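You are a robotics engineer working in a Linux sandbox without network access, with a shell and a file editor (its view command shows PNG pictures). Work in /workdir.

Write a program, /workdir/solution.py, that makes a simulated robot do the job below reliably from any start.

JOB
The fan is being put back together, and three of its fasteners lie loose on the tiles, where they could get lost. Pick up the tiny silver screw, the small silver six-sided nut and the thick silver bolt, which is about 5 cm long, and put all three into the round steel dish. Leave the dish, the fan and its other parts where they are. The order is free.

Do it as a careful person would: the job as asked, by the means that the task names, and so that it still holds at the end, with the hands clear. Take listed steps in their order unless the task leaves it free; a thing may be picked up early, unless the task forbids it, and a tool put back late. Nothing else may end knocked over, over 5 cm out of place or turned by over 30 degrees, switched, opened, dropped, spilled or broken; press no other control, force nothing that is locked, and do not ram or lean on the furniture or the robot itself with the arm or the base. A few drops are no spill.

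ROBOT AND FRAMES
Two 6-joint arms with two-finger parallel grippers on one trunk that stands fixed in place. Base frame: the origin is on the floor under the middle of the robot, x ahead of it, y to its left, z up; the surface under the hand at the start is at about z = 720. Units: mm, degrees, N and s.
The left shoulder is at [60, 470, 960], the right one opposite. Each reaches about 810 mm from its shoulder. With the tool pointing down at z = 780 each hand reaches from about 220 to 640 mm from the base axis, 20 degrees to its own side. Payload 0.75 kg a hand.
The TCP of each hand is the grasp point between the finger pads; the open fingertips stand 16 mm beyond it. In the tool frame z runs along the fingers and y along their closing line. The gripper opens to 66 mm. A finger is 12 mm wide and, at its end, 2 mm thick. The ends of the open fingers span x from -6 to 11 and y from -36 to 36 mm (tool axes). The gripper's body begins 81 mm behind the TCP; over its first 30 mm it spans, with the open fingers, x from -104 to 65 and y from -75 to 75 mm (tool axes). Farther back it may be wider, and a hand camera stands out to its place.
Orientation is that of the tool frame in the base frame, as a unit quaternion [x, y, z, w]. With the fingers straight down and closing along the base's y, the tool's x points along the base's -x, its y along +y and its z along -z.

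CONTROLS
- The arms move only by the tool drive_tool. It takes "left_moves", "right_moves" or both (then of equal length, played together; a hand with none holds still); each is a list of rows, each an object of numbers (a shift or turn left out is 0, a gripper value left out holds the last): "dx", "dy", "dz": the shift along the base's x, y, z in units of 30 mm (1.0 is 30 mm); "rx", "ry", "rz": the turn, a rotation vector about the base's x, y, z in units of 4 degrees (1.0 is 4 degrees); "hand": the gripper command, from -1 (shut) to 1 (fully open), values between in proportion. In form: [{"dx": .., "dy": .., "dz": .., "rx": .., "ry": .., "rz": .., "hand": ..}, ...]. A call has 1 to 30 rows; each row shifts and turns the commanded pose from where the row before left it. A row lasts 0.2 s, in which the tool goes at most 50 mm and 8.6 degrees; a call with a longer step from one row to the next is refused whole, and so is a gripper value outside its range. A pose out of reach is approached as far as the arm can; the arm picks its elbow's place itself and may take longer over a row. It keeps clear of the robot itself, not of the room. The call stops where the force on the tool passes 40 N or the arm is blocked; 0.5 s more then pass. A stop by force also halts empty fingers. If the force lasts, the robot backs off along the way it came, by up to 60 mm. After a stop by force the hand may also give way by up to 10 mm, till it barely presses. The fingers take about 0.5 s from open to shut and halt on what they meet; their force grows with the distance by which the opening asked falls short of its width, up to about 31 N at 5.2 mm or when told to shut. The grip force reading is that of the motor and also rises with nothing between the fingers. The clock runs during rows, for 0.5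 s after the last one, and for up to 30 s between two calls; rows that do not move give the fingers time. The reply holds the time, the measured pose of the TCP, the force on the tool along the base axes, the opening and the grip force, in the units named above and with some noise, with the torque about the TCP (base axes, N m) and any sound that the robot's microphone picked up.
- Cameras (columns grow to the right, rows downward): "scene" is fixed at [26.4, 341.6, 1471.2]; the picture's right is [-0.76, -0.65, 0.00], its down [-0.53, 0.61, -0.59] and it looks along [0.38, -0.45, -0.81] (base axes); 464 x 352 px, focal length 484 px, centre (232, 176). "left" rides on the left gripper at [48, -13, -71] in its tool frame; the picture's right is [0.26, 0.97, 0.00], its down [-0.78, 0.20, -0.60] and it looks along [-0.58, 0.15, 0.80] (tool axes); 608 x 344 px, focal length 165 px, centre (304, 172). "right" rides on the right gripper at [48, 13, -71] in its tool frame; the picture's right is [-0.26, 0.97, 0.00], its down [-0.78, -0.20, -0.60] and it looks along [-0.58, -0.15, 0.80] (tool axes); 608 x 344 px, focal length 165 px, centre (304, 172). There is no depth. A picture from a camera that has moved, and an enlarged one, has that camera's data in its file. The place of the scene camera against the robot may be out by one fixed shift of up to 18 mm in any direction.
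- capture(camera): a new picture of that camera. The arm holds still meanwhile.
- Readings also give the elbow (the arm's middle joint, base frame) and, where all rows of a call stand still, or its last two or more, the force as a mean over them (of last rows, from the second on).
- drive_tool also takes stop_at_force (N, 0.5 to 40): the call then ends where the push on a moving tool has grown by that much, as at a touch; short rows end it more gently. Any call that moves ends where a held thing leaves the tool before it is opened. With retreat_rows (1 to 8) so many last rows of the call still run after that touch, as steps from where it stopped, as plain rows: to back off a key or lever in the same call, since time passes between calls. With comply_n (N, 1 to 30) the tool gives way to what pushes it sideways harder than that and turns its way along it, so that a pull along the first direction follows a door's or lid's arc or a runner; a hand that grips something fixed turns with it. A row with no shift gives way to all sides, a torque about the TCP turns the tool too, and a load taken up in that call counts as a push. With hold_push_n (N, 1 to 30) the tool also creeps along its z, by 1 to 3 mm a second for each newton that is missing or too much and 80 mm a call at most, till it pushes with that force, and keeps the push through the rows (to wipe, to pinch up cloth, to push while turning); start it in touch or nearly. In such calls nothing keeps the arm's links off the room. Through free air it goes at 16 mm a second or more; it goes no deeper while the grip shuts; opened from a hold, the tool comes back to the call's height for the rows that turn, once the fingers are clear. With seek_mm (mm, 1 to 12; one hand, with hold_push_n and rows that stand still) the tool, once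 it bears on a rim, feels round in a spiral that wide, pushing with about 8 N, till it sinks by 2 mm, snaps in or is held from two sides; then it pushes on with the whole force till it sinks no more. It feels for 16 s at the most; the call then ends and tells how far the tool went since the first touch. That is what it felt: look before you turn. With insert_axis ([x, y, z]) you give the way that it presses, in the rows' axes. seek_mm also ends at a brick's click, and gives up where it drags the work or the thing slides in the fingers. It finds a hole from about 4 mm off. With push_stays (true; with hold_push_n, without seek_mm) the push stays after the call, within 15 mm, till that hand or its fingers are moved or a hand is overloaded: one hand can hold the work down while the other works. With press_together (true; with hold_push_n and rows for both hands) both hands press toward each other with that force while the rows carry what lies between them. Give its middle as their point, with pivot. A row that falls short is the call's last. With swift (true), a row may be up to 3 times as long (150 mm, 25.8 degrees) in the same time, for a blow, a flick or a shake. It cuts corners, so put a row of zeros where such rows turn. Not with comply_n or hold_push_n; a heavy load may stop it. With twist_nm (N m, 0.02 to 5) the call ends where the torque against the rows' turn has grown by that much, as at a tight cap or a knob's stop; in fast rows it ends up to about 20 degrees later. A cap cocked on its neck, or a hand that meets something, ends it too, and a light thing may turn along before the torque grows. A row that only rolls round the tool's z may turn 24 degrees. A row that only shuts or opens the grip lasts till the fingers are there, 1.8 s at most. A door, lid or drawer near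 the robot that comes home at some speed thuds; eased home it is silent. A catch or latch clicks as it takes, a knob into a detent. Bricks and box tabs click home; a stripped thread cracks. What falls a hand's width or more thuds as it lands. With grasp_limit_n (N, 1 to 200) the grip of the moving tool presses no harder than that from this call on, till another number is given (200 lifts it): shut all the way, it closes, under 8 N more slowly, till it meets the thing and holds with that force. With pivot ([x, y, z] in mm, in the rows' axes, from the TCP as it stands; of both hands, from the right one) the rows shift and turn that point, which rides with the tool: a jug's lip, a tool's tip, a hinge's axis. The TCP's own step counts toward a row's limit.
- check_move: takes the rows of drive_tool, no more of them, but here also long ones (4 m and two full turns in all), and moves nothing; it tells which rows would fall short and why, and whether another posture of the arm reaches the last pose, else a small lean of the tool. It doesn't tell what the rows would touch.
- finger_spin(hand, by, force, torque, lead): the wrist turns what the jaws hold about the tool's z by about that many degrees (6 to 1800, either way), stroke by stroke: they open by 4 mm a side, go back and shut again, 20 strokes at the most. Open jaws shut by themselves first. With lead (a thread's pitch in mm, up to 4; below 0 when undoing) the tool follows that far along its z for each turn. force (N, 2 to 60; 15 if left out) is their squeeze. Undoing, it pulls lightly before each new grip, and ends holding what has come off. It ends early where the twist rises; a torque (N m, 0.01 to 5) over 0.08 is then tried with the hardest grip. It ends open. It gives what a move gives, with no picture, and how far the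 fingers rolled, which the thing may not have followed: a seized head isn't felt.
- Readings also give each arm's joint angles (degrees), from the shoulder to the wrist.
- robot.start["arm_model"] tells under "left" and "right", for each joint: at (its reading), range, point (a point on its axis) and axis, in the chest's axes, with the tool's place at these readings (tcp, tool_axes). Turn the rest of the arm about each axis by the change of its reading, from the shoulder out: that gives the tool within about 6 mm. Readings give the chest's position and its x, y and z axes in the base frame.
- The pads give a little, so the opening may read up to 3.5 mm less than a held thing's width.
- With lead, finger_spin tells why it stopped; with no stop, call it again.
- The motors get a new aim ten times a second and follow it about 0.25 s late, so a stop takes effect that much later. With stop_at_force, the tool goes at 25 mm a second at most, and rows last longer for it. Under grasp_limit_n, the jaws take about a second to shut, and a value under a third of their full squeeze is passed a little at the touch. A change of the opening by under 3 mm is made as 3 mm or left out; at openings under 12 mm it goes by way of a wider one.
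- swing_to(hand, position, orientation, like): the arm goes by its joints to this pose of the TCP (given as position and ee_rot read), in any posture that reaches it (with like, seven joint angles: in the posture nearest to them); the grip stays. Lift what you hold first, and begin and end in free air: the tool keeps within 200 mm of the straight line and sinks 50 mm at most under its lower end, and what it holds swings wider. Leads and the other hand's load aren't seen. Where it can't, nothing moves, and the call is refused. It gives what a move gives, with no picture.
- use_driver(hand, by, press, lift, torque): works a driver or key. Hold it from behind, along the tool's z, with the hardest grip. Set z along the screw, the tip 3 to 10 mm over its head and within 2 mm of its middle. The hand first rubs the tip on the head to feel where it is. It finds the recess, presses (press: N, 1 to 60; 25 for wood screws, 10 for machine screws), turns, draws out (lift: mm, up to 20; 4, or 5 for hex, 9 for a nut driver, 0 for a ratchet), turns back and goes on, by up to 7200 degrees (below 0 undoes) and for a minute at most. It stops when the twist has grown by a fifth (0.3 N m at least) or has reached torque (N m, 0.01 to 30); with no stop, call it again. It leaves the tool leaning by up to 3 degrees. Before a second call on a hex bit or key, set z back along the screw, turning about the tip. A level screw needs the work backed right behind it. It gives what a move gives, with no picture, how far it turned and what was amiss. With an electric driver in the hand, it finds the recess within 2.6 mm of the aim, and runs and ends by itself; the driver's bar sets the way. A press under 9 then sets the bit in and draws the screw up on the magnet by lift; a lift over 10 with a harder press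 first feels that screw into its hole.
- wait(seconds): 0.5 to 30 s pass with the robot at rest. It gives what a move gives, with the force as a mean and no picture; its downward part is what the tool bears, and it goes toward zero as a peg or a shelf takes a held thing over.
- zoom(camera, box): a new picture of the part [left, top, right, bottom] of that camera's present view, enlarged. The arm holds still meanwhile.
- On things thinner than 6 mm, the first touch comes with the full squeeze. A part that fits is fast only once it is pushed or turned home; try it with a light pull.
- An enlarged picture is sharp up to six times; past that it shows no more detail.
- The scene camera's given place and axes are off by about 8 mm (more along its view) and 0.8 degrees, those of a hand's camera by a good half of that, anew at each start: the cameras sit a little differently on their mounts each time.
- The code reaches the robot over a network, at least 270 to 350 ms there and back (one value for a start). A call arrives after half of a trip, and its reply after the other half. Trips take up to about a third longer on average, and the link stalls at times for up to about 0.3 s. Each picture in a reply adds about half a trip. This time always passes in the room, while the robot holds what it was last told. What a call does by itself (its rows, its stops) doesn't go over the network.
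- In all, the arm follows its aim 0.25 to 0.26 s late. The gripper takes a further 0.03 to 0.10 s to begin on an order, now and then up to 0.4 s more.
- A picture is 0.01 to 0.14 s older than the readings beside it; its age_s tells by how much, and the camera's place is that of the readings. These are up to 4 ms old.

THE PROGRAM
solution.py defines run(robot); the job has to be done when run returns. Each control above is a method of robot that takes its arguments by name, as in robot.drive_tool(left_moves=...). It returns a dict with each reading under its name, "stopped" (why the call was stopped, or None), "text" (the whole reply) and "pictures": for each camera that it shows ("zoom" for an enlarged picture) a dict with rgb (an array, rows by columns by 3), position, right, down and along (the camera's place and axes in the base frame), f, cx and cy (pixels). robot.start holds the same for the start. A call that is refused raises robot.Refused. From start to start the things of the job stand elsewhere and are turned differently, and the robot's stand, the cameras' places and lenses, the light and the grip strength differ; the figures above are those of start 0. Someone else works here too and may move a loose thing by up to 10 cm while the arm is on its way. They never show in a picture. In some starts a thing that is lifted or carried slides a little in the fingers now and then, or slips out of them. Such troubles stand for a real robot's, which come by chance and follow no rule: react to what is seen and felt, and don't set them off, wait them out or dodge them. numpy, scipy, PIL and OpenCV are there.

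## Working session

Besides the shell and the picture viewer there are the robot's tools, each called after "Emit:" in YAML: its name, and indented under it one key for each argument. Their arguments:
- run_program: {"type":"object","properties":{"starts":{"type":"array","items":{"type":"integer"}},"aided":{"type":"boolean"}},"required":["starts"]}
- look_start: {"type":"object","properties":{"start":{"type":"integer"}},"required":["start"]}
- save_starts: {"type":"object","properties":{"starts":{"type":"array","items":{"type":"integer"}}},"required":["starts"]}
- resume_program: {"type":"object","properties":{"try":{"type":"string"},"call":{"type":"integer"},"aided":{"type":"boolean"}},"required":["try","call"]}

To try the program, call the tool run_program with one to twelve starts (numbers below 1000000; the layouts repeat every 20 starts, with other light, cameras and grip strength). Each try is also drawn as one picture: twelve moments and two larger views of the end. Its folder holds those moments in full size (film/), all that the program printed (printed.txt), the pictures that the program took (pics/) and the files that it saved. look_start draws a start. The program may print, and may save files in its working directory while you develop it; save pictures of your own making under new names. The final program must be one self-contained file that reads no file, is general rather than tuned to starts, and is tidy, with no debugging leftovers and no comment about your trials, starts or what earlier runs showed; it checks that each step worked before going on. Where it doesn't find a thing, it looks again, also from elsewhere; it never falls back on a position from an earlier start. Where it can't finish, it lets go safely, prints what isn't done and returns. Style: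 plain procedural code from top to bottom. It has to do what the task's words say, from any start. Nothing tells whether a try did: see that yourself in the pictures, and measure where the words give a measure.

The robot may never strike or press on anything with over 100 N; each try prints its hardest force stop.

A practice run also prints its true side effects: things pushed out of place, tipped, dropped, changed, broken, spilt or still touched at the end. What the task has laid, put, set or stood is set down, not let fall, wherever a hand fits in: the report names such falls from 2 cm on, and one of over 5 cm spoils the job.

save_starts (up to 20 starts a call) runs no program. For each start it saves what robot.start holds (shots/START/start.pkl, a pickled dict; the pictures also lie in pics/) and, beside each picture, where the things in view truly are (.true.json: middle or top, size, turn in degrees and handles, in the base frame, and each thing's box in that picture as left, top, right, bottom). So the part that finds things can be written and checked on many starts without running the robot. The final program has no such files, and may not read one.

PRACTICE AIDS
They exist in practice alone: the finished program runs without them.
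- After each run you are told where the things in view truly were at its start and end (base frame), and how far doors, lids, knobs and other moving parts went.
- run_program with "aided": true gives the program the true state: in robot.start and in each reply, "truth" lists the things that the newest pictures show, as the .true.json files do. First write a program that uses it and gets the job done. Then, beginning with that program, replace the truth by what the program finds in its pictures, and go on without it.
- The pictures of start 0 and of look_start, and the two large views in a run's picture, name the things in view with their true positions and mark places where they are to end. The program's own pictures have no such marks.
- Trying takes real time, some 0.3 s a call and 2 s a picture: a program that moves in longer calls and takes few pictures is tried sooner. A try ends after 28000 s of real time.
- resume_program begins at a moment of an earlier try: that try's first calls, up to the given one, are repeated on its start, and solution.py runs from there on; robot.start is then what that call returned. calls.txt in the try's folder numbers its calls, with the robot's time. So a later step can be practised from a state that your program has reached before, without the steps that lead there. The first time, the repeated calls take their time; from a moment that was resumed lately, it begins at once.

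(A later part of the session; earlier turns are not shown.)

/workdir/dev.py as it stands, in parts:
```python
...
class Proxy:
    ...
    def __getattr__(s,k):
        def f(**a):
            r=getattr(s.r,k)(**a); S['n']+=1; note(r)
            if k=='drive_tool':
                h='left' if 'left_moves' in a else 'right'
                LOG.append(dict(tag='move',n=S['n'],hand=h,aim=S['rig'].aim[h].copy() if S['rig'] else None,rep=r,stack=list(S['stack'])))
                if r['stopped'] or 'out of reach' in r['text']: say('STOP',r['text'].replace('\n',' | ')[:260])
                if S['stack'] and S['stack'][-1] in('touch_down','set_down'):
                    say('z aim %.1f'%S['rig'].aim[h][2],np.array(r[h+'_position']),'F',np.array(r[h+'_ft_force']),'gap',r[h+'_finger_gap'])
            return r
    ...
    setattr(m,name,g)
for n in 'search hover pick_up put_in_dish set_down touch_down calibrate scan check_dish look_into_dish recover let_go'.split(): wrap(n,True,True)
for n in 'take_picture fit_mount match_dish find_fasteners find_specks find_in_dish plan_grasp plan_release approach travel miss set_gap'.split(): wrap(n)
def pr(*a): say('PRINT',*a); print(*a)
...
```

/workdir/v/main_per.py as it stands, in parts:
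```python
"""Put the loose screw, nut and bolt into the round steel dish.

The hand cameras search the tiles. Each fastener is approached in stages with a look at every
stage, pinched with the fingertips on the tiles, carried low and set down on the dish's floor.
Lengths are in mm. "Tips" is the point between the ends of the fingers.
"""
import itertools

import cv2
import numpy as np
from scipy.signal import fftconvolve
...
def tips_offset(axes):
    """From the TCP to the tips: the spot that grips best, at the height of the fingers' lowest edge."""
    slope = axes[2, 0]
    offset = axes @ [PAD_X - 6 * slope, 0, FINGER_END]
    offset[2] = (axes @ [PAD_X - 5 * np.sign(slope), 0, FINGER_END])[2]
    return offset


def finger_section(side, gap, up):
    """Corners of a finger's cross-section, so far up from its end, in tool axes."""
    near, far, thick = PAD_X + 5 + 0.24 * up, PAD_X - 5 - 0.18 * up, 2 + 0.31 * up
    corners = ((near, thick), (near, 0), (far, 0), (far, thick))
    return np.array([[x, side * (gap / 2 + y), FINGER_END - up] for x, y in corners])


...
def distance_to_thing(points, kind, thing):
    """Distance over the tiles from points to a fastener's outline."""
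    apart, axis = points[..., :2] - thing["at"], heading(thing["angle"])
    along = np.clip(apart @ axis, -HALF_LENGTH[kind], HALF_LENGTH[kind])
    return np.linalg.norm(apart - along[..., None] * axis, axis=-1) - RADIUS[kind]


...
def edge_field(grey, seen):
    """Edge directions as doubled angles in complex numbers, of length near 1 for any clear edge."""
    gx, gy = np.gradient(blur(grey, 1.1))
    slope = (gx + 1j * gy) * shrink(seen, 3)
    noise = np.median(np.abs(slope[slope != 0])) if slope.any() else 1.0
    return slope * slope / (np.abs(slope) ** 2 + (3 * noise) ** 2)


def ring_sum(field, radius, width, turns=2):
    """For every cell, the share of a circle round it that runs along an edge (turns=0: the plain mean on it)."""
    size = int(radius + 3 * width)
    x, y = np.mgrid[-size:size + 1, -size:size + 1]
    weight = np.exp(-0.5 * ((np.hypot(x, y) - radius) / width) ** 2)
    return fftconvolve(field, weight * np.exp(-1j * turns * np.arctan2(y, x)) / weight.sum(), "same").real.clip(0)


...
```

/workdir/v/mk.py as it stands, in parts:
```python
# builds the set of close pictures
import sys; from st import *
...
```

View /workdir/v/a.png

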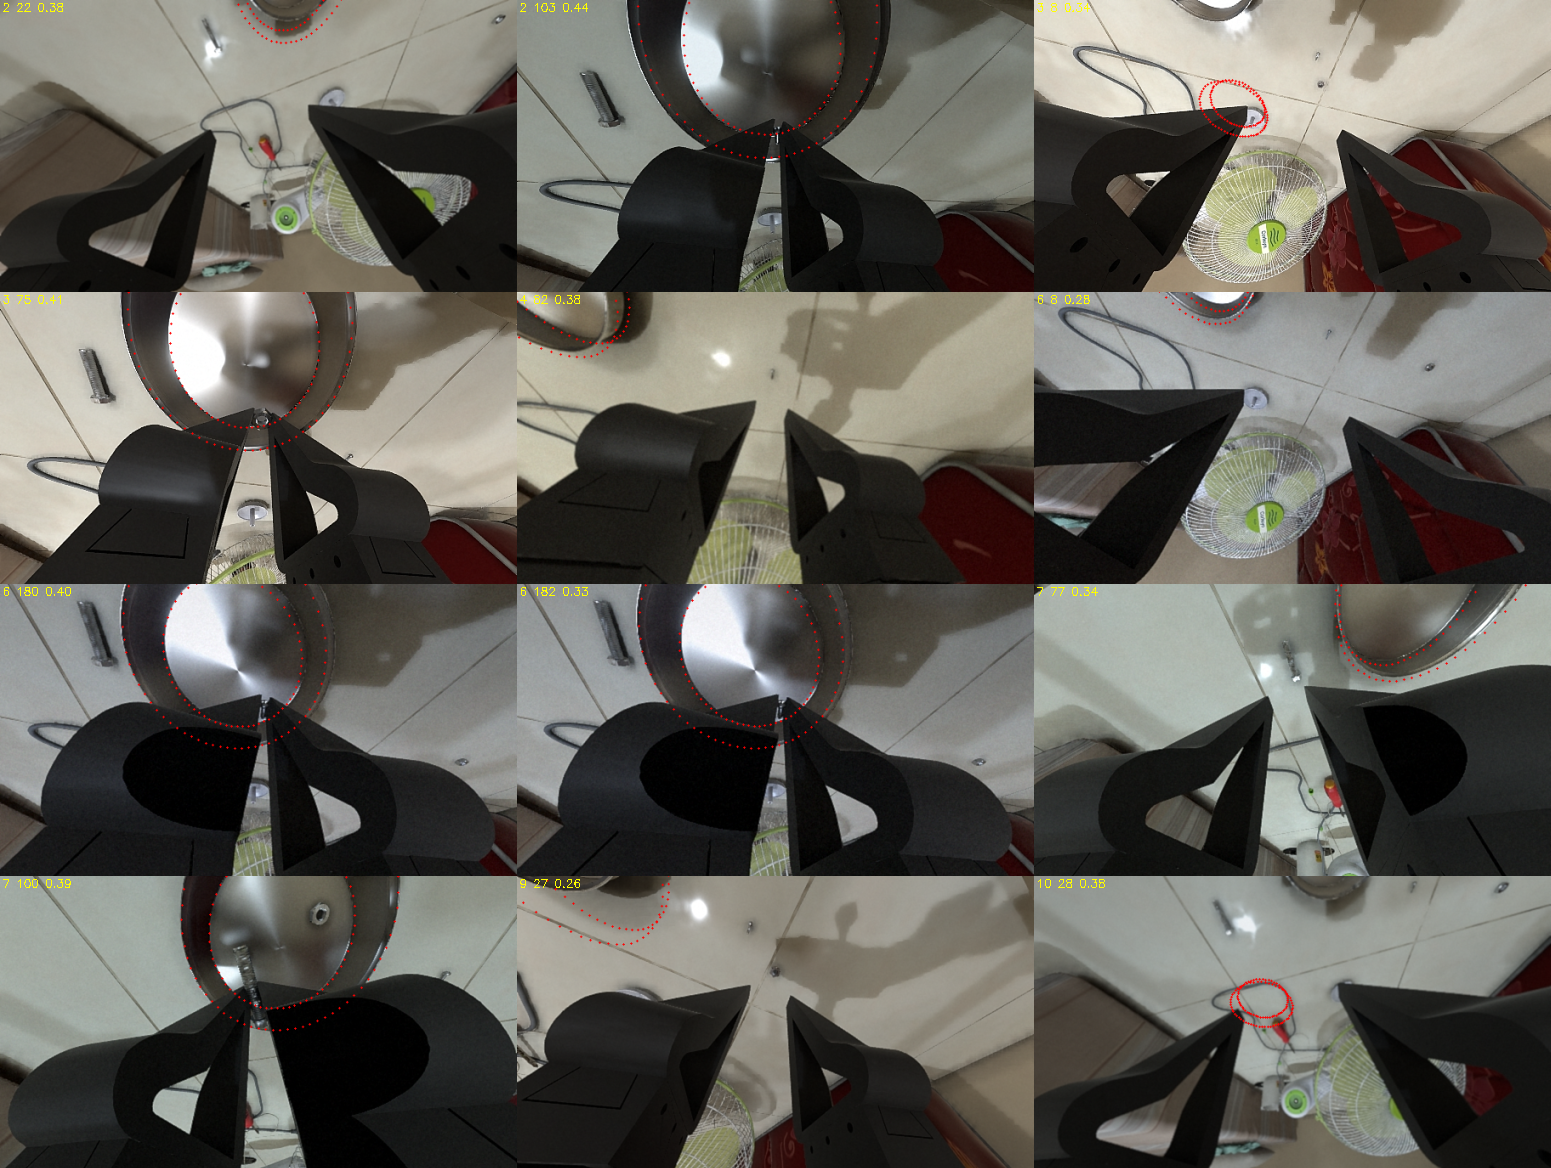

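```bash
cd /workdir && cat > main.py <<'EOF'
"""Put the loose screw, nut and bolt into the round steel dish.

The hand cameras search the tiles. Each fastener is approached in stages with a look at every
stage, pinched with the fingertips on the tiles, carried low and set down on the dish's floor.
A look into the dish confirms it. A step that fails raises RuntimeError and is tried anew.

Lengths are in mm. The "tips" are the point between the ends of the fingers. A "pose" is the place
of the tips followed by yaw, lean and roll in degrees. A "thing" is a fastener as seen in a picture:
its score, its place ("at") and its angle in radians.
"""
import itertools
from types import SimpleNamespace

import cv2
import numpy as np
from numpy.linalg import norm
from scipy.signal import fftconvolve
from scipy.spatial.transform import Rotation

HANDS = {"left": 1, "right": -1}
KINDS = ("nut", "screw", "bolt")
ATTEMPTS = 8

# The room and the robot
TABLE_Z = 720.0
WORK_X, WORK_Y = (215.0, 660.0), 540.0      # the part of the tiles that the arms can work on
FREE_X, FREE_Y = 570.0, 440.0               # beyond these the hand keeps its bulk back
EASY_REACH, FULL_REACH = 560.0, 585.0       # from the shoulder to the wrist
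WRIST_BACK, FINGER_END, PAD_X, FULL_GAP = 200.0, 16.0, 2.5, 66.0
SEARCH_HEIGHT, LOOK_HEIGHT, MID_HEIGHT, LOW_HEIGHT, CARRY_HEIGHT = 220.0, 110.0, 60.0, 20.0, 72.0

# The dish and the fasteners
RIM_RADIUS, RIM_HEIGHT, FLOOR_RADIUS, FLOOR_HEIGHT = 73.0, 41.0, 62.5, 14.0
HALF_LENGTH = {"nut": 0.0, "screw": 4.0, "bolt": 17.0}      # outlines, as rods with round ends
RADIUS = {"nut": 7.5, "screw": 3.5, "bolt": 7.0}
OPENING = {"nut": 28.0, "screw": 22.0, "bolt": 22.0}
HELD_GAP = {"nut": (3.0, 16.5), "screw": (0.8, 8.5), "bolt": (3.5, 16.5)}
TOLERANCE = {"nut": (2.5, 3.5), "screw": (2.0, 3.0), "bolt": (4.0, 3.0)}    # along and across the pads

# The pictures
FINE, MEDIUM, COARSE = 0.26, 0.42, 0.55     # mm per pixel
GRID = 0.5                                  # mm per cell of a roughness map
MIN_SCORE = {"nut": 0.38, "screw": 0.68, "bolt": 0.45}
ROD_PARTS = {                               # boxes (from, to along the axis; from, to across): on it, and round it
    "screw": ([(2.5, 6.5, -2.5, 2.5), (-2, 2.5, -1.5, 1.5), (-6, -2, -1.5, 1.5)],
              [(-7, 0, 4, 8), (-7, 0, -8, -4), (0, 8, 5.5, 9), (0, 8, -9, -5.5), (9, 13, -4, 4), (-13, -9, -4, 4)]),
    "bolt": ([(start, start + 11, -3.5, 3.5) for start in (-22, -11, 0, 11)],
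             [(-16, 0, 6, 10), (-16, 0, -10, -6), (0, 16, 6, 10), (0, 16, -10, -6), (26, 30, -4, 4), (-30, -26, -4, 4)]),
}


# ---------------------------------------------------------------- geometry

def heading(angle):
    return np.array([np.cos(angle), np.sin(angle)])


def shoulder(hand):
    return np.array([60.0, 470.0 * HANDS[hand], 960.0])


def attitude(yaw=0.0, lean=0.0, roll=0.0):
    """Tool axes, fingers down: turned by yaw, with the fingers pointing ahead by lean and sideways by roll."""
    return Rotation.from_euler("ZYX", [yaw, -lean, roll], degrees=True).as_matrix() @ np.diag([-1.0, 1.0, -1.0])


def tips_offset(axes):
    """From the TCP to the tips: the spot that grips best, at the height of the fingers' lowest edge."""
    slope = axes[2, 0]
    offset = axes @ [PAD_X - 6 * slope, 0, FINGER_END]
    offset[2] = (axes @ [PAD_X - 5 * np.sign(slope), 0, FINGER_END])[2]
    return offset


def tool_frame(pose):
    axes = attitude(*pose[3:])
    return pose[:3] - tips_offset(axes), axes


def at_height(pose, z):
    return np.r_[pose[:2], z, pose[3:]]


def arm_stretch(hand, pose):
    tcp, axes = tool_frame(pose)
    return norm(tcp - WRIST_BACK * axes[:, 2] - shoulder(hand))


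def finger_section(side, gap, up):
    """Corners of a finger's cross-section, so far up from its end, in tool axes."""
    near, far, thick = PAD_X + 5 + 0.24 * up, PAD_X - 5 - 0.18 * up, 2 + 0.31 * up
    corners = ((near, thick), (near, 0), (far, 0), (far, thick))
    return np.array([[x, side * (gap / 2 + y), FINGER_END - up] for x, y in corners])


def hand_points(gap):
    """Points on the fingers and on the undersides of the gripper's body and the camera, in tool axes."""
    fingers = [finger_section(side, gap, up) for side in (-1, 1) for up in range(0, 70, 4)]
    body = [[x, y, -81] for x in np.linspace(-104, 65, 8) for y in np.linspace(-75, 75, 7)]
    camera = [[65, y, -58] for y in (-35, 0, 35)]
    return np.vstack(fingers + [body, camera])


def distance_to_thing(points, kind, thing):
    """Distance over the tiles from points to a fastener's outline."""
    apart, axis = points[..., :2] - thing["at"], heading(thing["angle"])
    along = np.clip(apart @ axis, -HALF_LENGTH[kind], HALF_LENGTH[kind])
    return norm(apart - along[..., None] * axis, axis=-1) - RADIUS[kind]


# ---------------------------------------------------------------- maps made from a picture

def blur(image, sigma):
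    return cv2.GaussianBlur(image, (0, 0), sigma)


def shrink(mask, cells):
    return cv2.erode(mask, cv2.getStructuringElement(cv2.MORPH_ELLIPSE, (2 * cells + 1,) * 2))


def peak(score):
    cell = np.unravel_index(score.argmax(), score.shape)
    return float(score[cell]), np.array(cell)


def project(pic, points):
    ray = np.asarray(points, float) - pic["position"]
    depth = np.maximum(ray @ pic["along"], 2.0)
    return np.stack([pic["cx"] + pic["f"] * (ray @ pic["right"]) / depth,
                     pic["cy"] + pic["f"] * (ray @ pic["down"]) / depth], -1)


def mm_per_pixel(pic, point):
    return max((np.asarray(point) - pic["position"]) @ pic["along"], 20.0) / pic["f"]


def cell_place(cell, count, middle, half):
    """Where a cell lies of a square map, count cells wide, that reaches half to each side of middle."""
    return middle - half + (np.asarray(cell) + 0.5) * 2 * half / count


def map_places(count, middle, half):
    return cell_place(np.dstack(np.indices((count, count))), count, middle, half)


def top_view(pic, middle, half, z, step):
    """The level plane at z round middle as a map (rows x, columns y): log brightness, and what no finger hides."""
    places = map_places(int(round(2 * half / step)), middle, half)
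    pixels = project(pic, np.dstack([places, np.full(places.shape[:2], z)])).astype(np.float32) - 0.5
    free = np.ones(pic["rgb"].shape[:2], np.uint8)
    for side in (-1, 1):
        corners = pic["tcp"] + np.vstack([finger_section(side, pic["gap"], up) for up in (0, 65)]) @ pic["axes"].T
        cv2.fillConvexPoly(free, cv2.convexHull(project(pic, corners).astype(np.int32)), 0)
    grey = np.log(pic["rgb"].mean(2, dtype=np.float32) + 25)
    return (cv2.remap(grey, pixels, None, cv2.INTER_LINEAR, borderMode=cv2.BORDER_REPLICATE),
            cv2.remap(free, pixels, None, cv2.INTER_NEAREST))


def edge_field(grey, seen):
    """Edge directions as doubled angles in complex numbers, of length near 1 for any clear edge."""
    gx, gy = np.gradient(blur(grey, 1.1))
    slope = (gx + 1j * gy) * shrink(seen, 3)
    noise = np.median(np.abs(slope[slope != 0])) if slope.any() else 1.0
    return slope * slope / (np.abs(slope) ** 2 + (3 * noise) ** 2)


def ring_sum(field, radius, width, turns=2):
    """For every cell, the share of a circle round it that runs along an edge (turns=0: the plain mean on it)."""
    size = int(radius + 3 * width)
    x, y = np.mgrid[-size:size + 1, -size:size + 1]
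    weight = np.exp(-0.5 * ((np.hypot(x, y) - radius) / width) ** 2)
    return fftconvolve(field, weight * np.exp(-1j * turns * np.arctan2(y, x)) / weight.sum(), "same").real.clip(0)


def roughness(pic, middle, half, z, window, edge_share, low, high):
    """A map from 0 to 1 of the contrast in the weakest direction, and where it is valid.

    It is high on threads and facets, and low on tiles, their joints and the edges of shadows.
    """
    step = max(0.2, 0.8 * mm_per_pixel(pic, [*middle, z]))
    grey, seen = top_view(pic, middle, half, z, step)
    gx, gy = np.gradient(blur(grey, 1.0))
    xx, xy, yy = (blur(product, window / step) for product in (gx * gx, gx * gy, gy * gy))
    mean, spread = (xx + yy) / 2, np.hypot((xx - yy) / 2, xy)
    weak = np.sqrt(np.maximum(mean - spread, 0)) - edge_share * np.sqrt(mean + spread)
    size = (int(round(2 * half / GRID)),) * 2
    rough = np.clip((cv2.resize(weak, size, interpolation=cv2.INTER_AREA) - low) / (high - low), 0, 1)
    return rough, cv2.resize(shrink(seen, int(2.0 / step)), size, interpolation=cv2.INTER_NEAREST) > 0


# ---------------------------------------------------------------- finding things in a picture

def fit_mount(pic):
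    """How well the fingers' outline can be laid on the picture, and the camera's shift (tool axes) that does it."""
    grey = blur(np.log(pic["rgb"].mean(2, dtype=np.float32) + 10), 1.0)
    share = np.linspace(0.1, 0.9, 12)[:, None]
    lines = []
    for side in (-1, 1):
        end, above = finger_section(side, pic["gap"], 0), finger_section(side, pic["gap"], 12)
        lines += [a + share * (b - a) for a, b in ((above[0], end[0]), (end[1], end[2]), (end[2], above[2]))]
    lines = pic["tcp"] + np.array(lines) @ pic["axes"].T
    way = project(pic, lines[:, -1]) - project(pic, lines[:, 0])
    outward = np.c_[way[:, 1], -way[:, 0]] * (np.repeat([1, -1], 3) / norm(way, axis=1))[:, None]
    shift = np.zeros(3)
    for step, count in ((1.0, 17), (0.25, 6)):
        ticks = np.arange(-count, count + 1) * step
        shifts = shift + np.stack(np.meshgrid(ticks, ticks, ticks), -1).reshape(-1, 3)
        outline = project(pic, lines - (shifts @ pic["axes"].T)[:, None, None])
        contrast = 0
        for sign in (1, -1):
            u, v = np.moveaxis((outline + sign * (1 + 3 * step) * outward[:, None]).astype(int), -1, 0)
            contrast = contrast + sign * grey[v.clip(0, grey.shape[0] - 1), u.clip(0, grey.shape[1] - 1)]
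        score = np.tanh(contrast).mean((1, 2))
        shift = shifts[score.argmax()]
    return score.max(), shift


def match_dish(pic, middle, radius):
    """The best score and place, within radius of middle, for the circles of the dish's rim and floor."""
    step, half = 1.5, radius + 90
    rim_view, floor_view = (top_view(pic, middle, half, TABLE_Z + z, step) for z in (RIM_HEIGHT, FLOOR_HEIGHT))
    rim, floor = edge_field(*rim_view), edge_field(*floor_view)
    rim_shown, floor_shown = (ring_sum(view[1].astype(float), size / step, 1.0, 0).clip(0.65)
                              for view, size in ((rim_view, RIM_RADIUS), (floor_view, FLOOR_RADIUS)))
    near = norm(map_places(len(rim), middle, half) - middle, axis=2) < radius
    fits = []
    for growth in np.arange(-0.06, 0.1, 0.03):
        on_rim = ring_sum(rim, RIM_RADIUS * (1 + growth) / step, 1.0) / rim_shown
        on_floor = ring_sum(floor, FLOOR_RADIUS * (1 + 0.8 * growth) / step, 1.3) / floor_shown
        fits.append(peak(np.sqrt(on_rim * cv2.dilate(on_floor, np.ones((7, 7)))) * near))
    score, cell = max(fits, key=lambda fit: fit[0])
    return score, cell_place(cell, len(rim), middle, half)


def match_ring(pic, middle, half, table):
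    """The best plain ring like the nut's top face, with the angle across its flats, and whether it is the nut.

    Rings that are smaller or coloured belong to other things.
    """
    z = table + 6.5
    step = max(0.22, 0.6 * mm_per_pixel(pic, [*middle, z]))
    field = edge_field(*top_view(pic, middle, half, z, step))
    fits = []
    for scale in (0.72, 0.81, 0.89, 0.97, 1.05):
        hole, face, chamfer = (radius * scale / step for radius in (3.95, 5.15, 6.35))
        fits.append((*peak(np.sqrt(ring_sum(field, hole, 1.0) * ring_sum(field, chamfer, 1.0))
                           - 0.6 * ring_sum(field, face, 0.7)), scale))
    score, cell, scale = max(fits, key=lambda fit: fit[0])
    at = cell_place(cell, len(field), middle, half)
    distance = norm(map_places(len(field), middle, half) - at, axis=2)
    sides = field[(distance > 6.9) & (distance < 10)]
    angle = np.angle((np.abs(sides) * np.exp(3j * np.angle(sides))).sum()) / 6
    on_face = project(pic, [[*(at + 5.15 * heading(turn)), z] for turn in np.arange(12) * np.pi / 6])
    colour = np.log(cv2.remap(pic["rgb"], on_face[None].astype(np.float32), None, cv2.INTER_NEAREST)[0].mean(0) + 25)
    return {"score": score, "at": at, "angle": angle}, scale > 0.93 and colour[1] - colour[2] < 0.4


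def box_means(summed, boxes, margin):
    """From a summed-area table with a margin: for every inner cell, the mean over each box round it."""
    count = len(summed) - 1 - 2 * margin
    means = []
    for top, bottom, left, right in np.round(margin + np.array(boxes) / GRID).astype(int):
        strip = summed[bottom:bottom + count] - summed[top:top + count]
        means.append((strip[:, right:right + count] - strip[:, left:left + count]) / ((bottom - top) * (right - left)))
    return np.array(means)


def match_rod(kind, pic, middle, half, table, taken):
    """The best screw (head toward its angle) or bolt: rough in all its parts, with calm ground on all sides."""
    texture = (table + 3.5, 0.9, 0.0, 0.009, 0.024) if kind == "screw" else (table + 6.0, 0.6, 0.2, 0.003, 0.010)
    rough, valid = roughness(pic, middle, half, *texture)
    rough[~valid] = 0.4
    for other, thing in taken.items():
        rough[distance_to_thing(map_places(len(rough), middle, half), other, thing) < 2.5] = 0.1
    margin, centre = int(31 / GRID), (len(rough) - 1) / 2
    ticks = np.arange(-margin, len(rough) + margin) - centre
    best = {"score": -9.0, "angle": 0.0}
    for offsets in (np.arange(24) * (15 if kind == "screw" else 7.5), np.arange(-8, 9, 2)):
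        for angle in best["angle"] + np.radians(offsets):
            cells = ((ticks[:, None] + 1j * ticks) * np.exp(1j * angle) + centre * (1 + 1j)).astype(np.complex64)
            summed = cv2.integral(cv2.remap(rough, cells.imag, cells.real, cv2.INTER_LINEAR, borderValue=0.4))
            body, around = (box_means(summed, boxes, margin) for boxes in ROD_PARTS[kind])
            score, cell = peak((body.mean(0) + body.min(0) - around.mean(0) - around.max(0)) / 2)
            if score > best["score"]:
                cell = cells[tuple(cell + margin)]
                best = {"score": score, "at": cell_place([cell.real, cell.imag], len(rough), middle, half), "angle": angle}
    return best


def find_fasteners(pic, middle, half, table, expected):
    """The fasteners that a close picture shows round middle; a weaker match will do for the expected kind."""
    needed = {kind: score * (0.7 if kind == expected else 1.0) for kind, score in MIN_SCORE.items()}
    ring, is_nut = match_ring(pic, middle, half, table)
    taken = {"nut": ring} if ring["score"] > needed["nut"] else {}
    for kind in ("bolt", "screw"):
        rod = match_rod(kind, pic, middle, half, table, taken)
        if rod["score"] > needed[kind]:
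            taken[kind] = rod
    return {kind: thing for kind, thing in taken.items() if is_nut or kind != "nut"}


def find_specks(pic, middle, half, table):
    """Places of small rough spots on calm ground, the clearest first."""
    rough, valid = roughness(pic, middle, half, table + 4, 0.9, 0.0, 0.009, 0.022)
    score = blur(rough * valid, 2.0 / GRID) - 1.6 * cv2.blur(rough * valid, (int(50 / GRID),) * 2)
    specks = []
    while len(specks) < 24 and score.max() > 0.22:
        cell = peak(score)[1]
        specks.append(cell_place(cell, len(score), middle, half))
        cv2.circle(score, (int(cell[1]), int(cell[0])), int(18 / GRID), -1.0, -1)
    return specks


def keep_best(known, found):
    for kind, thing in found.items():
        if kind not in known or thing["score"] > known[kind]["score"]:
            known[kind] = thing


# ---------------------------------------------------------------- moving

def measured_frame(rig, hand):
    return np.array(rig.now[hand + "_position"]), Rotation.from_quat(rig.now[hand + "_ee_rot"]).as_matrix()


def measured_pose(rig, hand):
    tcp, axes = measured_frame(rig, hand)
    yaw, pitch, roll = Rotation.from_matrix(axes @ attitude()).as_euler("ZYX", degrees=True)
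    return np.r_[tcp + tips_offset(axes), yaw, -pitch, roll]


def play(rig, hand, rows):
    for first in range(0, len(rows), 30):
        rig.now = rig.robot.drive_tool(**{hand + "_moves": rows[first:first + 30]})
        if rig.now["stopped"] or "out of reach" in rig.now["text"]:
            rig.aim[hand] = measured_pose(rig, hand)
            raise RuntimeError(f"the {hand} arm did not get there: {rig.now['stopped'] or 'out of reach'}")


def drive(rig, hand, poses, step=40.0, rest=2):
    """Lead the hand through the poses in rows of at most step, with so many rows of rest at each pose."""
    rows = []
    for pose in poses:
        change = pose - rig.aim[hand]
        count = int(max(norm(change[:3]) / step, np.abs(change[3:]).sum() / 7)) + 1
        frames = [tool_frame(rig.aim[hand] + change * row / count) for row in range(count + 1)]
        for (tcp, axes), (next_tcp, next_axes) in zip(frames, frames[1:]):
            turn = Rotation.from_matrix(next_axes @ axes.T).as_rotvec(degrees=True)
            rows.append(dict(zip(("dx", "dy", "dz", "rx", "ry", "rz"), np.r_[(next_tcp - tcp) / 30, turn / 4].tolist())))
        rows += [{}] * rest
        rig.aim[hand] = pose
    play(rig, hand, rows)


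def set_gap(rig, hand, gap):
    if abs(rig.now[hand + "_finger_gap"] - gap) > 1.5:
        play(rig, hand, [{"hand": float(2 * gap / FULL_GAP - 1)}, {}])


def shift_height(rig, hand, change, step=15.0):
    drive(rig, hand, [at_height(rig.aim[hand], rig.aim[hand][2] + change)], step, rest=0)


def rise(rig, hand, height):
    if rig.aim[hand][2] < TABLE_Z + height:
        shift_height(rig, hand, TABLE_Z + height - rig.aim[hand][2])


def park(rig, hand):
    pose = np.array([310.0, 340.0 * HANDS[hand], TABLE_Z + SEARCH_HEIGHT + 30, 0, 0, 0])
    if not np.allclose(rig.aim[hand], pose):
        rise(rig, hand, LOOK_HEIGHT)
        drive(rig, hand, [pose])


def travel(rig, hand, pose):
    """Take the other hand out of the way, then go to a pose high over the tiles."""
    park(rig, "left" if hand == "right" else "right")
    rise(rig, hand, LOOK_HEIGHT)
    drive(rig, hand, [pose])


def approach(rig, hand, pose):
    """Go to a pose by a small loop that is always the same, so that the arm's lag repeats and can be allowed for."""
    aim = pose - rig.lag[hand]
    outward = (aim[:2] - shoulder(hand)[:2]) / norm(aim[:2] - shoulder(hand)[:2])
    sideways = np.array([-outward[1], outward[0]])
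    above = at_height(aim, aim[2] + 18)
    aside = above + np.r_[np.copysign(5, sideways @ (aim[:2] - rig.dish)) * sideways - 8 * outward, 0, 0, 0, 0]
    clear = [at_height(rig.aim[hand], above[2])] if rig.aim[hand][2] < above[2] else []
    drive(rig, hand, clear + [aside, above, aim], step=20.0)
    rig.lag[hand] = np.r_[(measured_pose(rig, hand) - aim)[:3], 0, 0, 0]


def touch_down(rig, hand, floor):
    """Lower the hand in short steps till it stalls near the height floor, and take the pressure off again.

    Returns the height of the fingers' lowest edge.
    """
    shift_height(rig, hand, min(floor + 13 - measured_pose(rig, hand)[2], -2.5), step=8.0)
    height, pressed = measured_pose(rig, hand)[2], 0.0
    while pressed < 4.5:
        if height < floor - 15:
            raise RuntimeError("the fingers met no surface")
        shift_height(rig, hand, -2.5)
        sunk = height - measured_pose(rig, hand)[2]
        height, pressed = height - sunk, pressed + 2.5 - sunk if sunk < 1.6 else 0.0
    shift_height(rig, hand, pressed)
    tcp, axes = measured_frame(rig, hand)
    return (tcp + hand_points(rig.now[hand + "_finger_gap"]) @ axes.T)[:, 2].min()


# ---------------------------------------------------------------- looking

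def take_picture(rig, hand, box=None):
    """A hand camera's picture, enlarged to box if given, with the hand's state and the camera's corrected place."""
    reply = rig.robot.capture(camera=hand) if box is None else rig.robot.zoom(camera=hand, box=box)
    pic = {key: np.asarray(value) for key, value in reply["pictures"][hand if box is None else "zoom"].items()}
    tcp, axes = measured_frame(rig, hand)
    pic.update(tcp=tcp, axes=axes, gap=rig.now[hand + "_finger_gap"], position=pic["position"] + axes @ rig.mount[hand])
    return pic


def look_at(rig, hand, point, resolution):
    """An enlarged picture round a point, at about so many mm per pixel."""
    start = rig.robot.start
    first = start["pictures"][hand]
    tcp, axes = measured_frame(rig, hand)
    turn = axes @ Rotation.from_quat(start[hand + "_ee_rot"]).as_matrix().T
    camera = dict(first, **{key: turn @ first[key] for key in ("right", "down", "along")})
    camera["position"] = tcp + turn @ np.subtract(first["position"], start[hand + "_position"]) + axes @ rig.mount[hand]
    whole = np.array(first["rgb"].shape[1::-1])
    size = whole * np.clip(resolution / mm_per_pixel(camera, point), 1 / 6, 1)
    corner = np.clip(project(camera, point) - size / 2, 0, whole - size)
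    return take_picture(rig, hand, np.r_[corner, corner + size].round().astype(int).tolist())


def search_stations(hand, shift=0.0):
    """Places that cover the tiles on the hand's side, each with the pose from which its camera sees that place."""
    for x, y in itertools.product((430.0 + shift, 300.0 + shift, 560.0 - shift), (110.0 - shift, 330.0 - shift)):
        lean = np.clip((x - 320) / 10, 0, 24)
        ahead = 230 * np.tan(np.radians(lean)) - 15
        yield np.array([x, y * HANDS[hand]]), np.array([x - ahead, y * HANDS[hand], TABLE_Z + SEARCH_HEIGHT, 0, lean, 0])


def calibrate(rig, hand):
    """Learn how the hand's camera sits on its mount from the outline of the open fingers against the tiles."""
    set_gap(rig, hand, FULL_GAP)
    fits = []
    for _, pose in search_stations(hand):
        fits.append(fit_mount(take_picture(rig, hand, [216, 95, 392, 195])))
        if fits[-1][0] > 0.62:
            break
        travel(rig, hand, pose)
    rig.mount[hand] = max(fits, key=lambda fit: fit[0])[1]


def spot_dish(rig, hand, middle, radius):
    """Whether the dish is seen round middle. The farther from where it last was, the better the match has to be."""
    score, at = match_dish(take_picture(rig, hand), middle, radius)
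    seen = score > np.interp(np.inf if rig.dish is None else norm(at - rig.dish), (25, 60, 130), (0.24, 0.4, 0.5))
    if seen:
        rig.dish = at
    return seen


def inspect(rig, hand, at, table=TABLE_Z, expected=None):
    return find_fasteners(look_at(rig, hand, [*at, table + 3], FINE), at, 50, table, expected)


def inspect_specks(rig, hand, specks, table):
    found = {}
    for at in specks[:9]:
        if all(distance_to_thing(at, kind, thing) > 4 or thing["score"] < 0.6 for kind, thing in found.items()):
            keep_best(found, inspect(rig, hand, at, table))
    return found


def worth_a_look(rig, camera, at):
    """Whether a speck lies on the working area, is no part of the dish and has not come to nothing twice before."""
    if not (WORK_X[0] < at[0] < WORK_X[1] and abs(at[1]) < WORK_Y):
        return False
    at_rim = at + (camera[:2] - at) * RIM_HEIGHT / (camera[2] - TABLE_Z)
    if rig.dish is not None and min(norm(at - rig.dish), norm(at_rim - rig.dish)) < RIM_RADIUS + 3:
        return False
    return sum(norm(at - place) < 30 for place in rig.misses) < 2


def search(rig, kind):
    """Go over the tiles, nearest to the latest work first, till the dish and this fastener have been seen."""
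    for shift in (0.0, 45.0):
        stations = [(hand, middle, pose) for hand in HANDS for middle, pose in search_stations(hand, shift)]
        for hand, middle, pose in sorted(stations, key=lambda station: norm((station[1] - rig.near) * (1.7, 1))):
            if rig.dish is not None and kind in rig.things:
                return True
            travel(rig, hand, pose)
            set_gap(rig, hand, FULL_GAP)
            spot_dish(rig, hand, middle, 200)
            pic = look_at(rig, hand, [*middle, TABLE_Z], COARSE)
            specks = [at for at in find_specks(pic, middle, 170, TABLE_Z) if worth_a_look(rig, pic["position"], at)]
            found = inspect_specks(rig, hand, specks, TABLE_Z)
            keep_best(rig.things, {other: thing for other, thing in found.items()
                                   if other not in rig.placed and worth_a_look(rig, pic["position"], thing["at"])})
    return rig.dish is not None and kind in rig.things


def look_into_dish(rig, hand, kinds):
    """Those of these fasteners that are seen in the dish, from up to three sides, with places from its middle."""
    outward = rig.dish - shoulder(hand)[:2]
    bearing, floor = np.degrees(np.arctan2(outward[1], outward[0])), TABLE_Z + FLOOR_HEIGHT
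    inside = {}
    for turn, ahead, lean in ((0, -10, 15), (35, -40, 25), (-35, -20, 18)):
        tips = rig.dish + ahead * heading(np.radians(bearing + turn))
        pose = np.r_[tips, TABLE_Z + LOOK_HEIGHT, bearing + turn, lean, 0]
        pose[:2] -= outward / norm(outward) * max(arm_stretch(hand, pose) - EASY_REACH, 0)
        travel(rig, hand, pose)
        set_gap(rig, hand, FULL_GAP)
        if spot_dish(rig, hand, rig.dish, 120):
            specks = find_specks(look_at(rig, hand, [*rig.dish, floor], MEDIUM), rig.dish, 80, floor)
            found = inspect_specks(rig, hand, [at for at in specks if norm(at - rig.dish) < FLOOR_RADIUS], floor)
            keep_best(inside, {kind: dict(thing, at=thing["at"] - rig.dish) for kind, thing in found.items()
                               if kind in kinds and norm(thing["at"] - rig.dish) < FLOOR_RADIUS})
        if len(inside) == len(kinds):
            break
    return inside


# ---------------------------------------------------------------- choosing poses

def hindrance(rig, hand, pose, points, others):
    """How badly the hand fits at a pose: stretched, sticking out, or near the dish's rim or other fasteners."""
    tcp, axes = tool_frame(pose)
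    points = tcp + points @ axes.T
    height = points[:, 2] - pose[2]
    overhang = max(points[:, 0].max() - FREE_X, np.abs(points[:, 1]).max() - FREE_Y)
    side = np.sign(norm(pose[:2] - rig.dish) - RIM_RADIUS)
    room = (side * (norm(points[height < RIM_HEIGHT + 10, :2] - rig.dish, axis=1) - RIM_RADIUS)).min()
    cost = (max(arm_stretch(hand, pose) - EASY_REACH, 0) / 7) ** 2 + max(overhang, 0) / 15 + (max(14 - room, 0) / 3) ** 2
    for kind, thing in others.items():
        cost += (max(10 - distance_to_thing(points[height < 12], kind, thing).min(), 0) / 3) ** 2
    return cost + (pose[3] / 70) ** 2 + (pose[4] / 16) ** 2


def cheapest(hand, options, name):
    pose = min(options, key=lambda option: option[0])[1]
    if arm_stretch(hand, pose) > FULL_REACH:
        raise RuntimeError(f"the {name} is out of the {hand} hand's reach")
    return pose


def grip_place(kind, thing):
    """Where the tips belong: at the middle, or toward the screw's head, which is what the pads meet."""
    return thing["at"] + (3.0 if kind == "screw" else 0.0) * heading(thing["angle"])


def plan_grasp(rig, hand, kind):
    """Yaw, lean and roll that close the fingers across the shank or on two flats of the nut."""
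    thing, points = rig.things[kind], hand_points(OPENING[kind])
    others = {other: seen for other, seen in rig.things.items() if other != kind}
    period, square = (60, np.degrees(thing["angle"]) + 90) if kind == "nut" else (180, np.degrees(thing["angle"]))
    yaws = np.arange(square % period - 180, 181, period)
    options = []
    for yaw, skew, lean, roll in itertools.product(yaws, (0, -12, 12), range(-20, 26, 5), (0, -7, 7, -14, 14)):
        if abs(yaw + skew) <= 100:
            pose = np.r_[grip_place(kind, thing), TABLE_Z, yaw + skew, lean, roll]
            cost = (skew / 7) ** 2 + (roll / (8 if kind == "bolt" else 4)) ** 2
            options.append((cost + hindrance(rig, hand, pose, points, others), pose))
    return cheapest(hand, options, kind)[3:]


def plan_release(rig, hand, kind):
    """A pose over the dish's floor, clear of its wall and of what already lies there."""
    ends = [[PAD_X + side * (HALF_LENGTH[kind] + RADIUS[kind]), 0, FINGER_END] for side in (-1, 1)]
    points = np.vstack([hand_points(OPENING[kind]), ends])
    others = {other: dict(thing, at=rig.dish + thing["at"]) for other, thing in rig.placed.items()}
    options = []
    for bearing, yaw, lean in itertools.product(range(0, 360, 30), range(-60, 61, 15), range(0, 26, 5)):
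        pose = np.r_[rig.dish + 26 * heading(np.radians(bearing)), TABLE_Z + FLOOR_HEIGHT, yaw, lean, 0]
        crowding = sum(25 / max(distance_to_thing(pose, other, thing), 1) for other, thing in others.items())
        options.append((crowding + hindrance(rig, hand, pose, points, others), pose))
    return cheapest(hand, options, "dish")


# ---------------------------------------------------------------- the job

def holds(rig, hand, kind):
    low, high = HELD_GAP[kind]
    return low < rig.now[hand + "_finger_gap"] < high and rig.now[hand + "_grip_force"] > 4


def miss(rig, hand, kind):
    """How far the tips are off the fastener, along and across the pads."""
    pose = measured_pose(rig, hand)
    apart = grip_place(kind, rig.things[kind]) - pose[:2]
    return np.abs([apart @ heading(np.radians(pose[3] + turn)) for turn in (0, 90)])


def confirm(rig, hand, kind):
    """Make sure from straight above, or else aslant, that the fastener is there; returns the angles for its grasp."""
    at = rig.things[kind]["at"]
    rig.misses.append(at)
    try:
        pose = np.r_[at, TABLE_Z + LOOK_HEIGHT, plan_grasp(rig, hand, kind)]
    finally:
        del rig.things[kind]
    for back, lean in ((0, 0), (25, 12)):
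        travel(rig, hand, pose + np.r_[-back * heading(np.radians(pose[3])), 0, 0, lean, 0])
        set_gap(rig, hand, OPENING[kind])
        found = inspect(rig, hand, at)
        if kind in found:
            rig.misses.pop()
            rig.things.update({other: thing for other, thing in found.items() if other not in rig.placed})
            spot_dish(rig, hand, rig.dish, 120)
            return plan_grasp(rig, hand, kind)
    raise RuntimeError(f"the {kind} is not where it was seen")


def follow(rig, hand, kind, table):
    """Look at the fastener anew; False if it is not made out."""
    before = rig.things[kind]
    thing = inspect(rig, hand, before["at"], table, expected=kind).get(kind)
    if thing is None:
        return False
    rig.things[kind] = thing
    if norm(thing["at"] - before["at"]) > 16 or (kind != "nut" and abs(np.sin(thing["angle"] - before["angle"])) > 0.45):
        raise RuntimeError(f"the {kind} has moved")
    return True


def hover(rig, hand, kind, angles):
    """Come down over the fastener in stages, and go on from each only when it lies under the tips."""
    for height, limit in ((LOOK_HEIGHT - 15, 16.0), (MID_HEIGHT, 9.0), (LOW_HEIGHT, 4.0)):
        for _ in range(4):
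            approach(rig, hand, np.r_[grip_place(kind, rig.things[kind]), TABLE_Z + height, angles])
            if not follow(rig, hand, kind, TABLE_Z):
                raise RuntimeError(f"the {kind} went out of sight")
            if miss(rig, hand, kind).max() < limit:
                break
        else:
            raise RuntimeError(f"the hand did not settle over the {kind}")


def pinch(rig, hand, kind, angles):
    """Set the open fingers on the tiles round the fastener and shut them; returns the height of the tiles."""
    for slack in (1.0, 1.0, 1.3, 1.6):
        table = touch_down(rig, hand, TABLE_Z)
        follow(rig, hand, kind, table)
        if (miss(rig, hand, kind) < slack * np.array(TOLERANCE[kind])).all():
            set_gap(rig, hand, 0.0)
            if holds(rig, hand, kind):
                return table
            set_gap(rig, hand, OPENING[kind])
            break
        approach(rig, hand, np.r_[grip_place(kind, rig.things[kind]), table + LOW_HEIGHT, angles])
    raise RuntimeError(f"the fingers missed the {kind}")


def carry(rig, hand, kind, pose, step):
    drive(rig, hand, [pose], step)
    if not holds(rig, hand, kind):
        raise RuntimeError(f"the {kind} slipped out")


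def set_down(rig, hand, floor):
    """Lower what is held till it touches, ease the fingers off the surface, let go and rise."""
    touch_down(rig, hand, floor)
    lowest = measured_pose(rig, hand)[2]
    for step in (8.0, 4.0, 4.0, 4.0):
        if measured_pose(rig, hand)[2] < lowest + 0.8:
            shift_height(rig, hand, step)
    set_gap(rig, hand, max(rig.now[hand + "_finger_gap"] + 9, 15))
    rise(rig, hand, LOOK_HEIGHT)


def put_in_dish(rig, hand, kind, table):
    """Take what has been pinched to the dish. If that fails while it is still held, put it back where it was."""
    origin = at_height(rig.aim[hand], table + CARRY_HEIGHT)
    try:
        carry(rig, hand, kind, origin, 15.0)
        for _ in range(4):
            before = rig.dish
            carry(rig, hand, kind, at_height(plan_release(rig, hand, kind), origin[2]), 25.0)
            if spot_dish(rig, hand, rig.dish, 120) and norm(rig.dish - before) < 8:
                return set_down(rig, hand, table + FLOOR_HEIGHT)
        rig.dish = None
        raise RuntimeError("the dish is not where it was seen")
    finally:
        rig.near = measured_pose(rig, hand)[:2]
        if holds(rig, hand, kind):
            rise(rig, hand, CARRY_HEIGHT)
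            drive(rig, hand, [origin], 25.0)
            set_down(rig, hand, table)


def transfer(rig, kind):
    """One attempt to get a fastener that has been seen into the dish."""
    rig.near = rig.things[kind]["at"]
    hand = min(HANDS, key=lambda side: norm(rig.near - shoulder(side)[:2]))
    angles = confirm(rig, hand, kind)
    hover(rig, hand, kind, angles)
    table = pinch(rig, hand, kind, angles)
    del rig.things[kind]
    try:
        put_in_dish(rig, hand, kind, table)
    finally:
        if rig.dish is not None:
            rig.placed = look_into_dish(rig, hand, [*rig.placed, kind])


def run(robot):
    rig = SimpleNamespace(
        robot=robot, now=robot.start,                               # the latest readings
        mount={hand: np.zeros(3) for hand in HANDS},                # each camera's shift on its mount
        lag={hand: np.r_[0, 0, 6.0, 0, 0, 0] for hand in HANDS},    # measured less commanded pose
        dish=None, things={}, placed={},                            # what was seen on the tiles and in the dish
        near=np.array([350.0, 0.0]), misses=[])                     # where to search first; where nothing was
    rig.aim = {hand: measured_pose(rig, hand) for hand in HANDS}    # the commanded poses
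    for hand in HANDS:
        calibrate(rig, hand)

    attempts = dict.fromkeys(KINDS, ATTEMPTS)
    while wanted := [kind for kind in KINDS if kind not in rig.placed and attempts[kind] > 0]:
        kind = wanted[0]
        attempts[kind] -= 1
        try:
            if search(rig, kind):
                transfer(rig, kind)
            else:
                attempts[kind] = 0
        except (RuntimeError, robot.Refused) as trouble:
            print(trouble)

    for hand in HANDS:
        try:
            park(rig, hand)
        except (RuntimeError, robot.Refused) as trouble:
            print(trouble)
    for kind in KINDS:
        print(f"The {kind} is in the dish." if kind in rig.placed else f"Not done: the {kind} was not seen in the dish.")
EOF
sed -i "s/'search hover pick_up put_in_dish set_down touch_down calibrate scan check_dish look_into_dish recover let_go'/'search confirm hover pinch put_in_dish set_down touch_down calibrate look_into_dish'/; s/find_in_dish plan_grasp/spot_dish plan_grasp/" dev.py && python3 -c "import dev" && sed -i 's/a\[2\]+4/a[2]+4/' v/st.py
```

```text
(no output)
```

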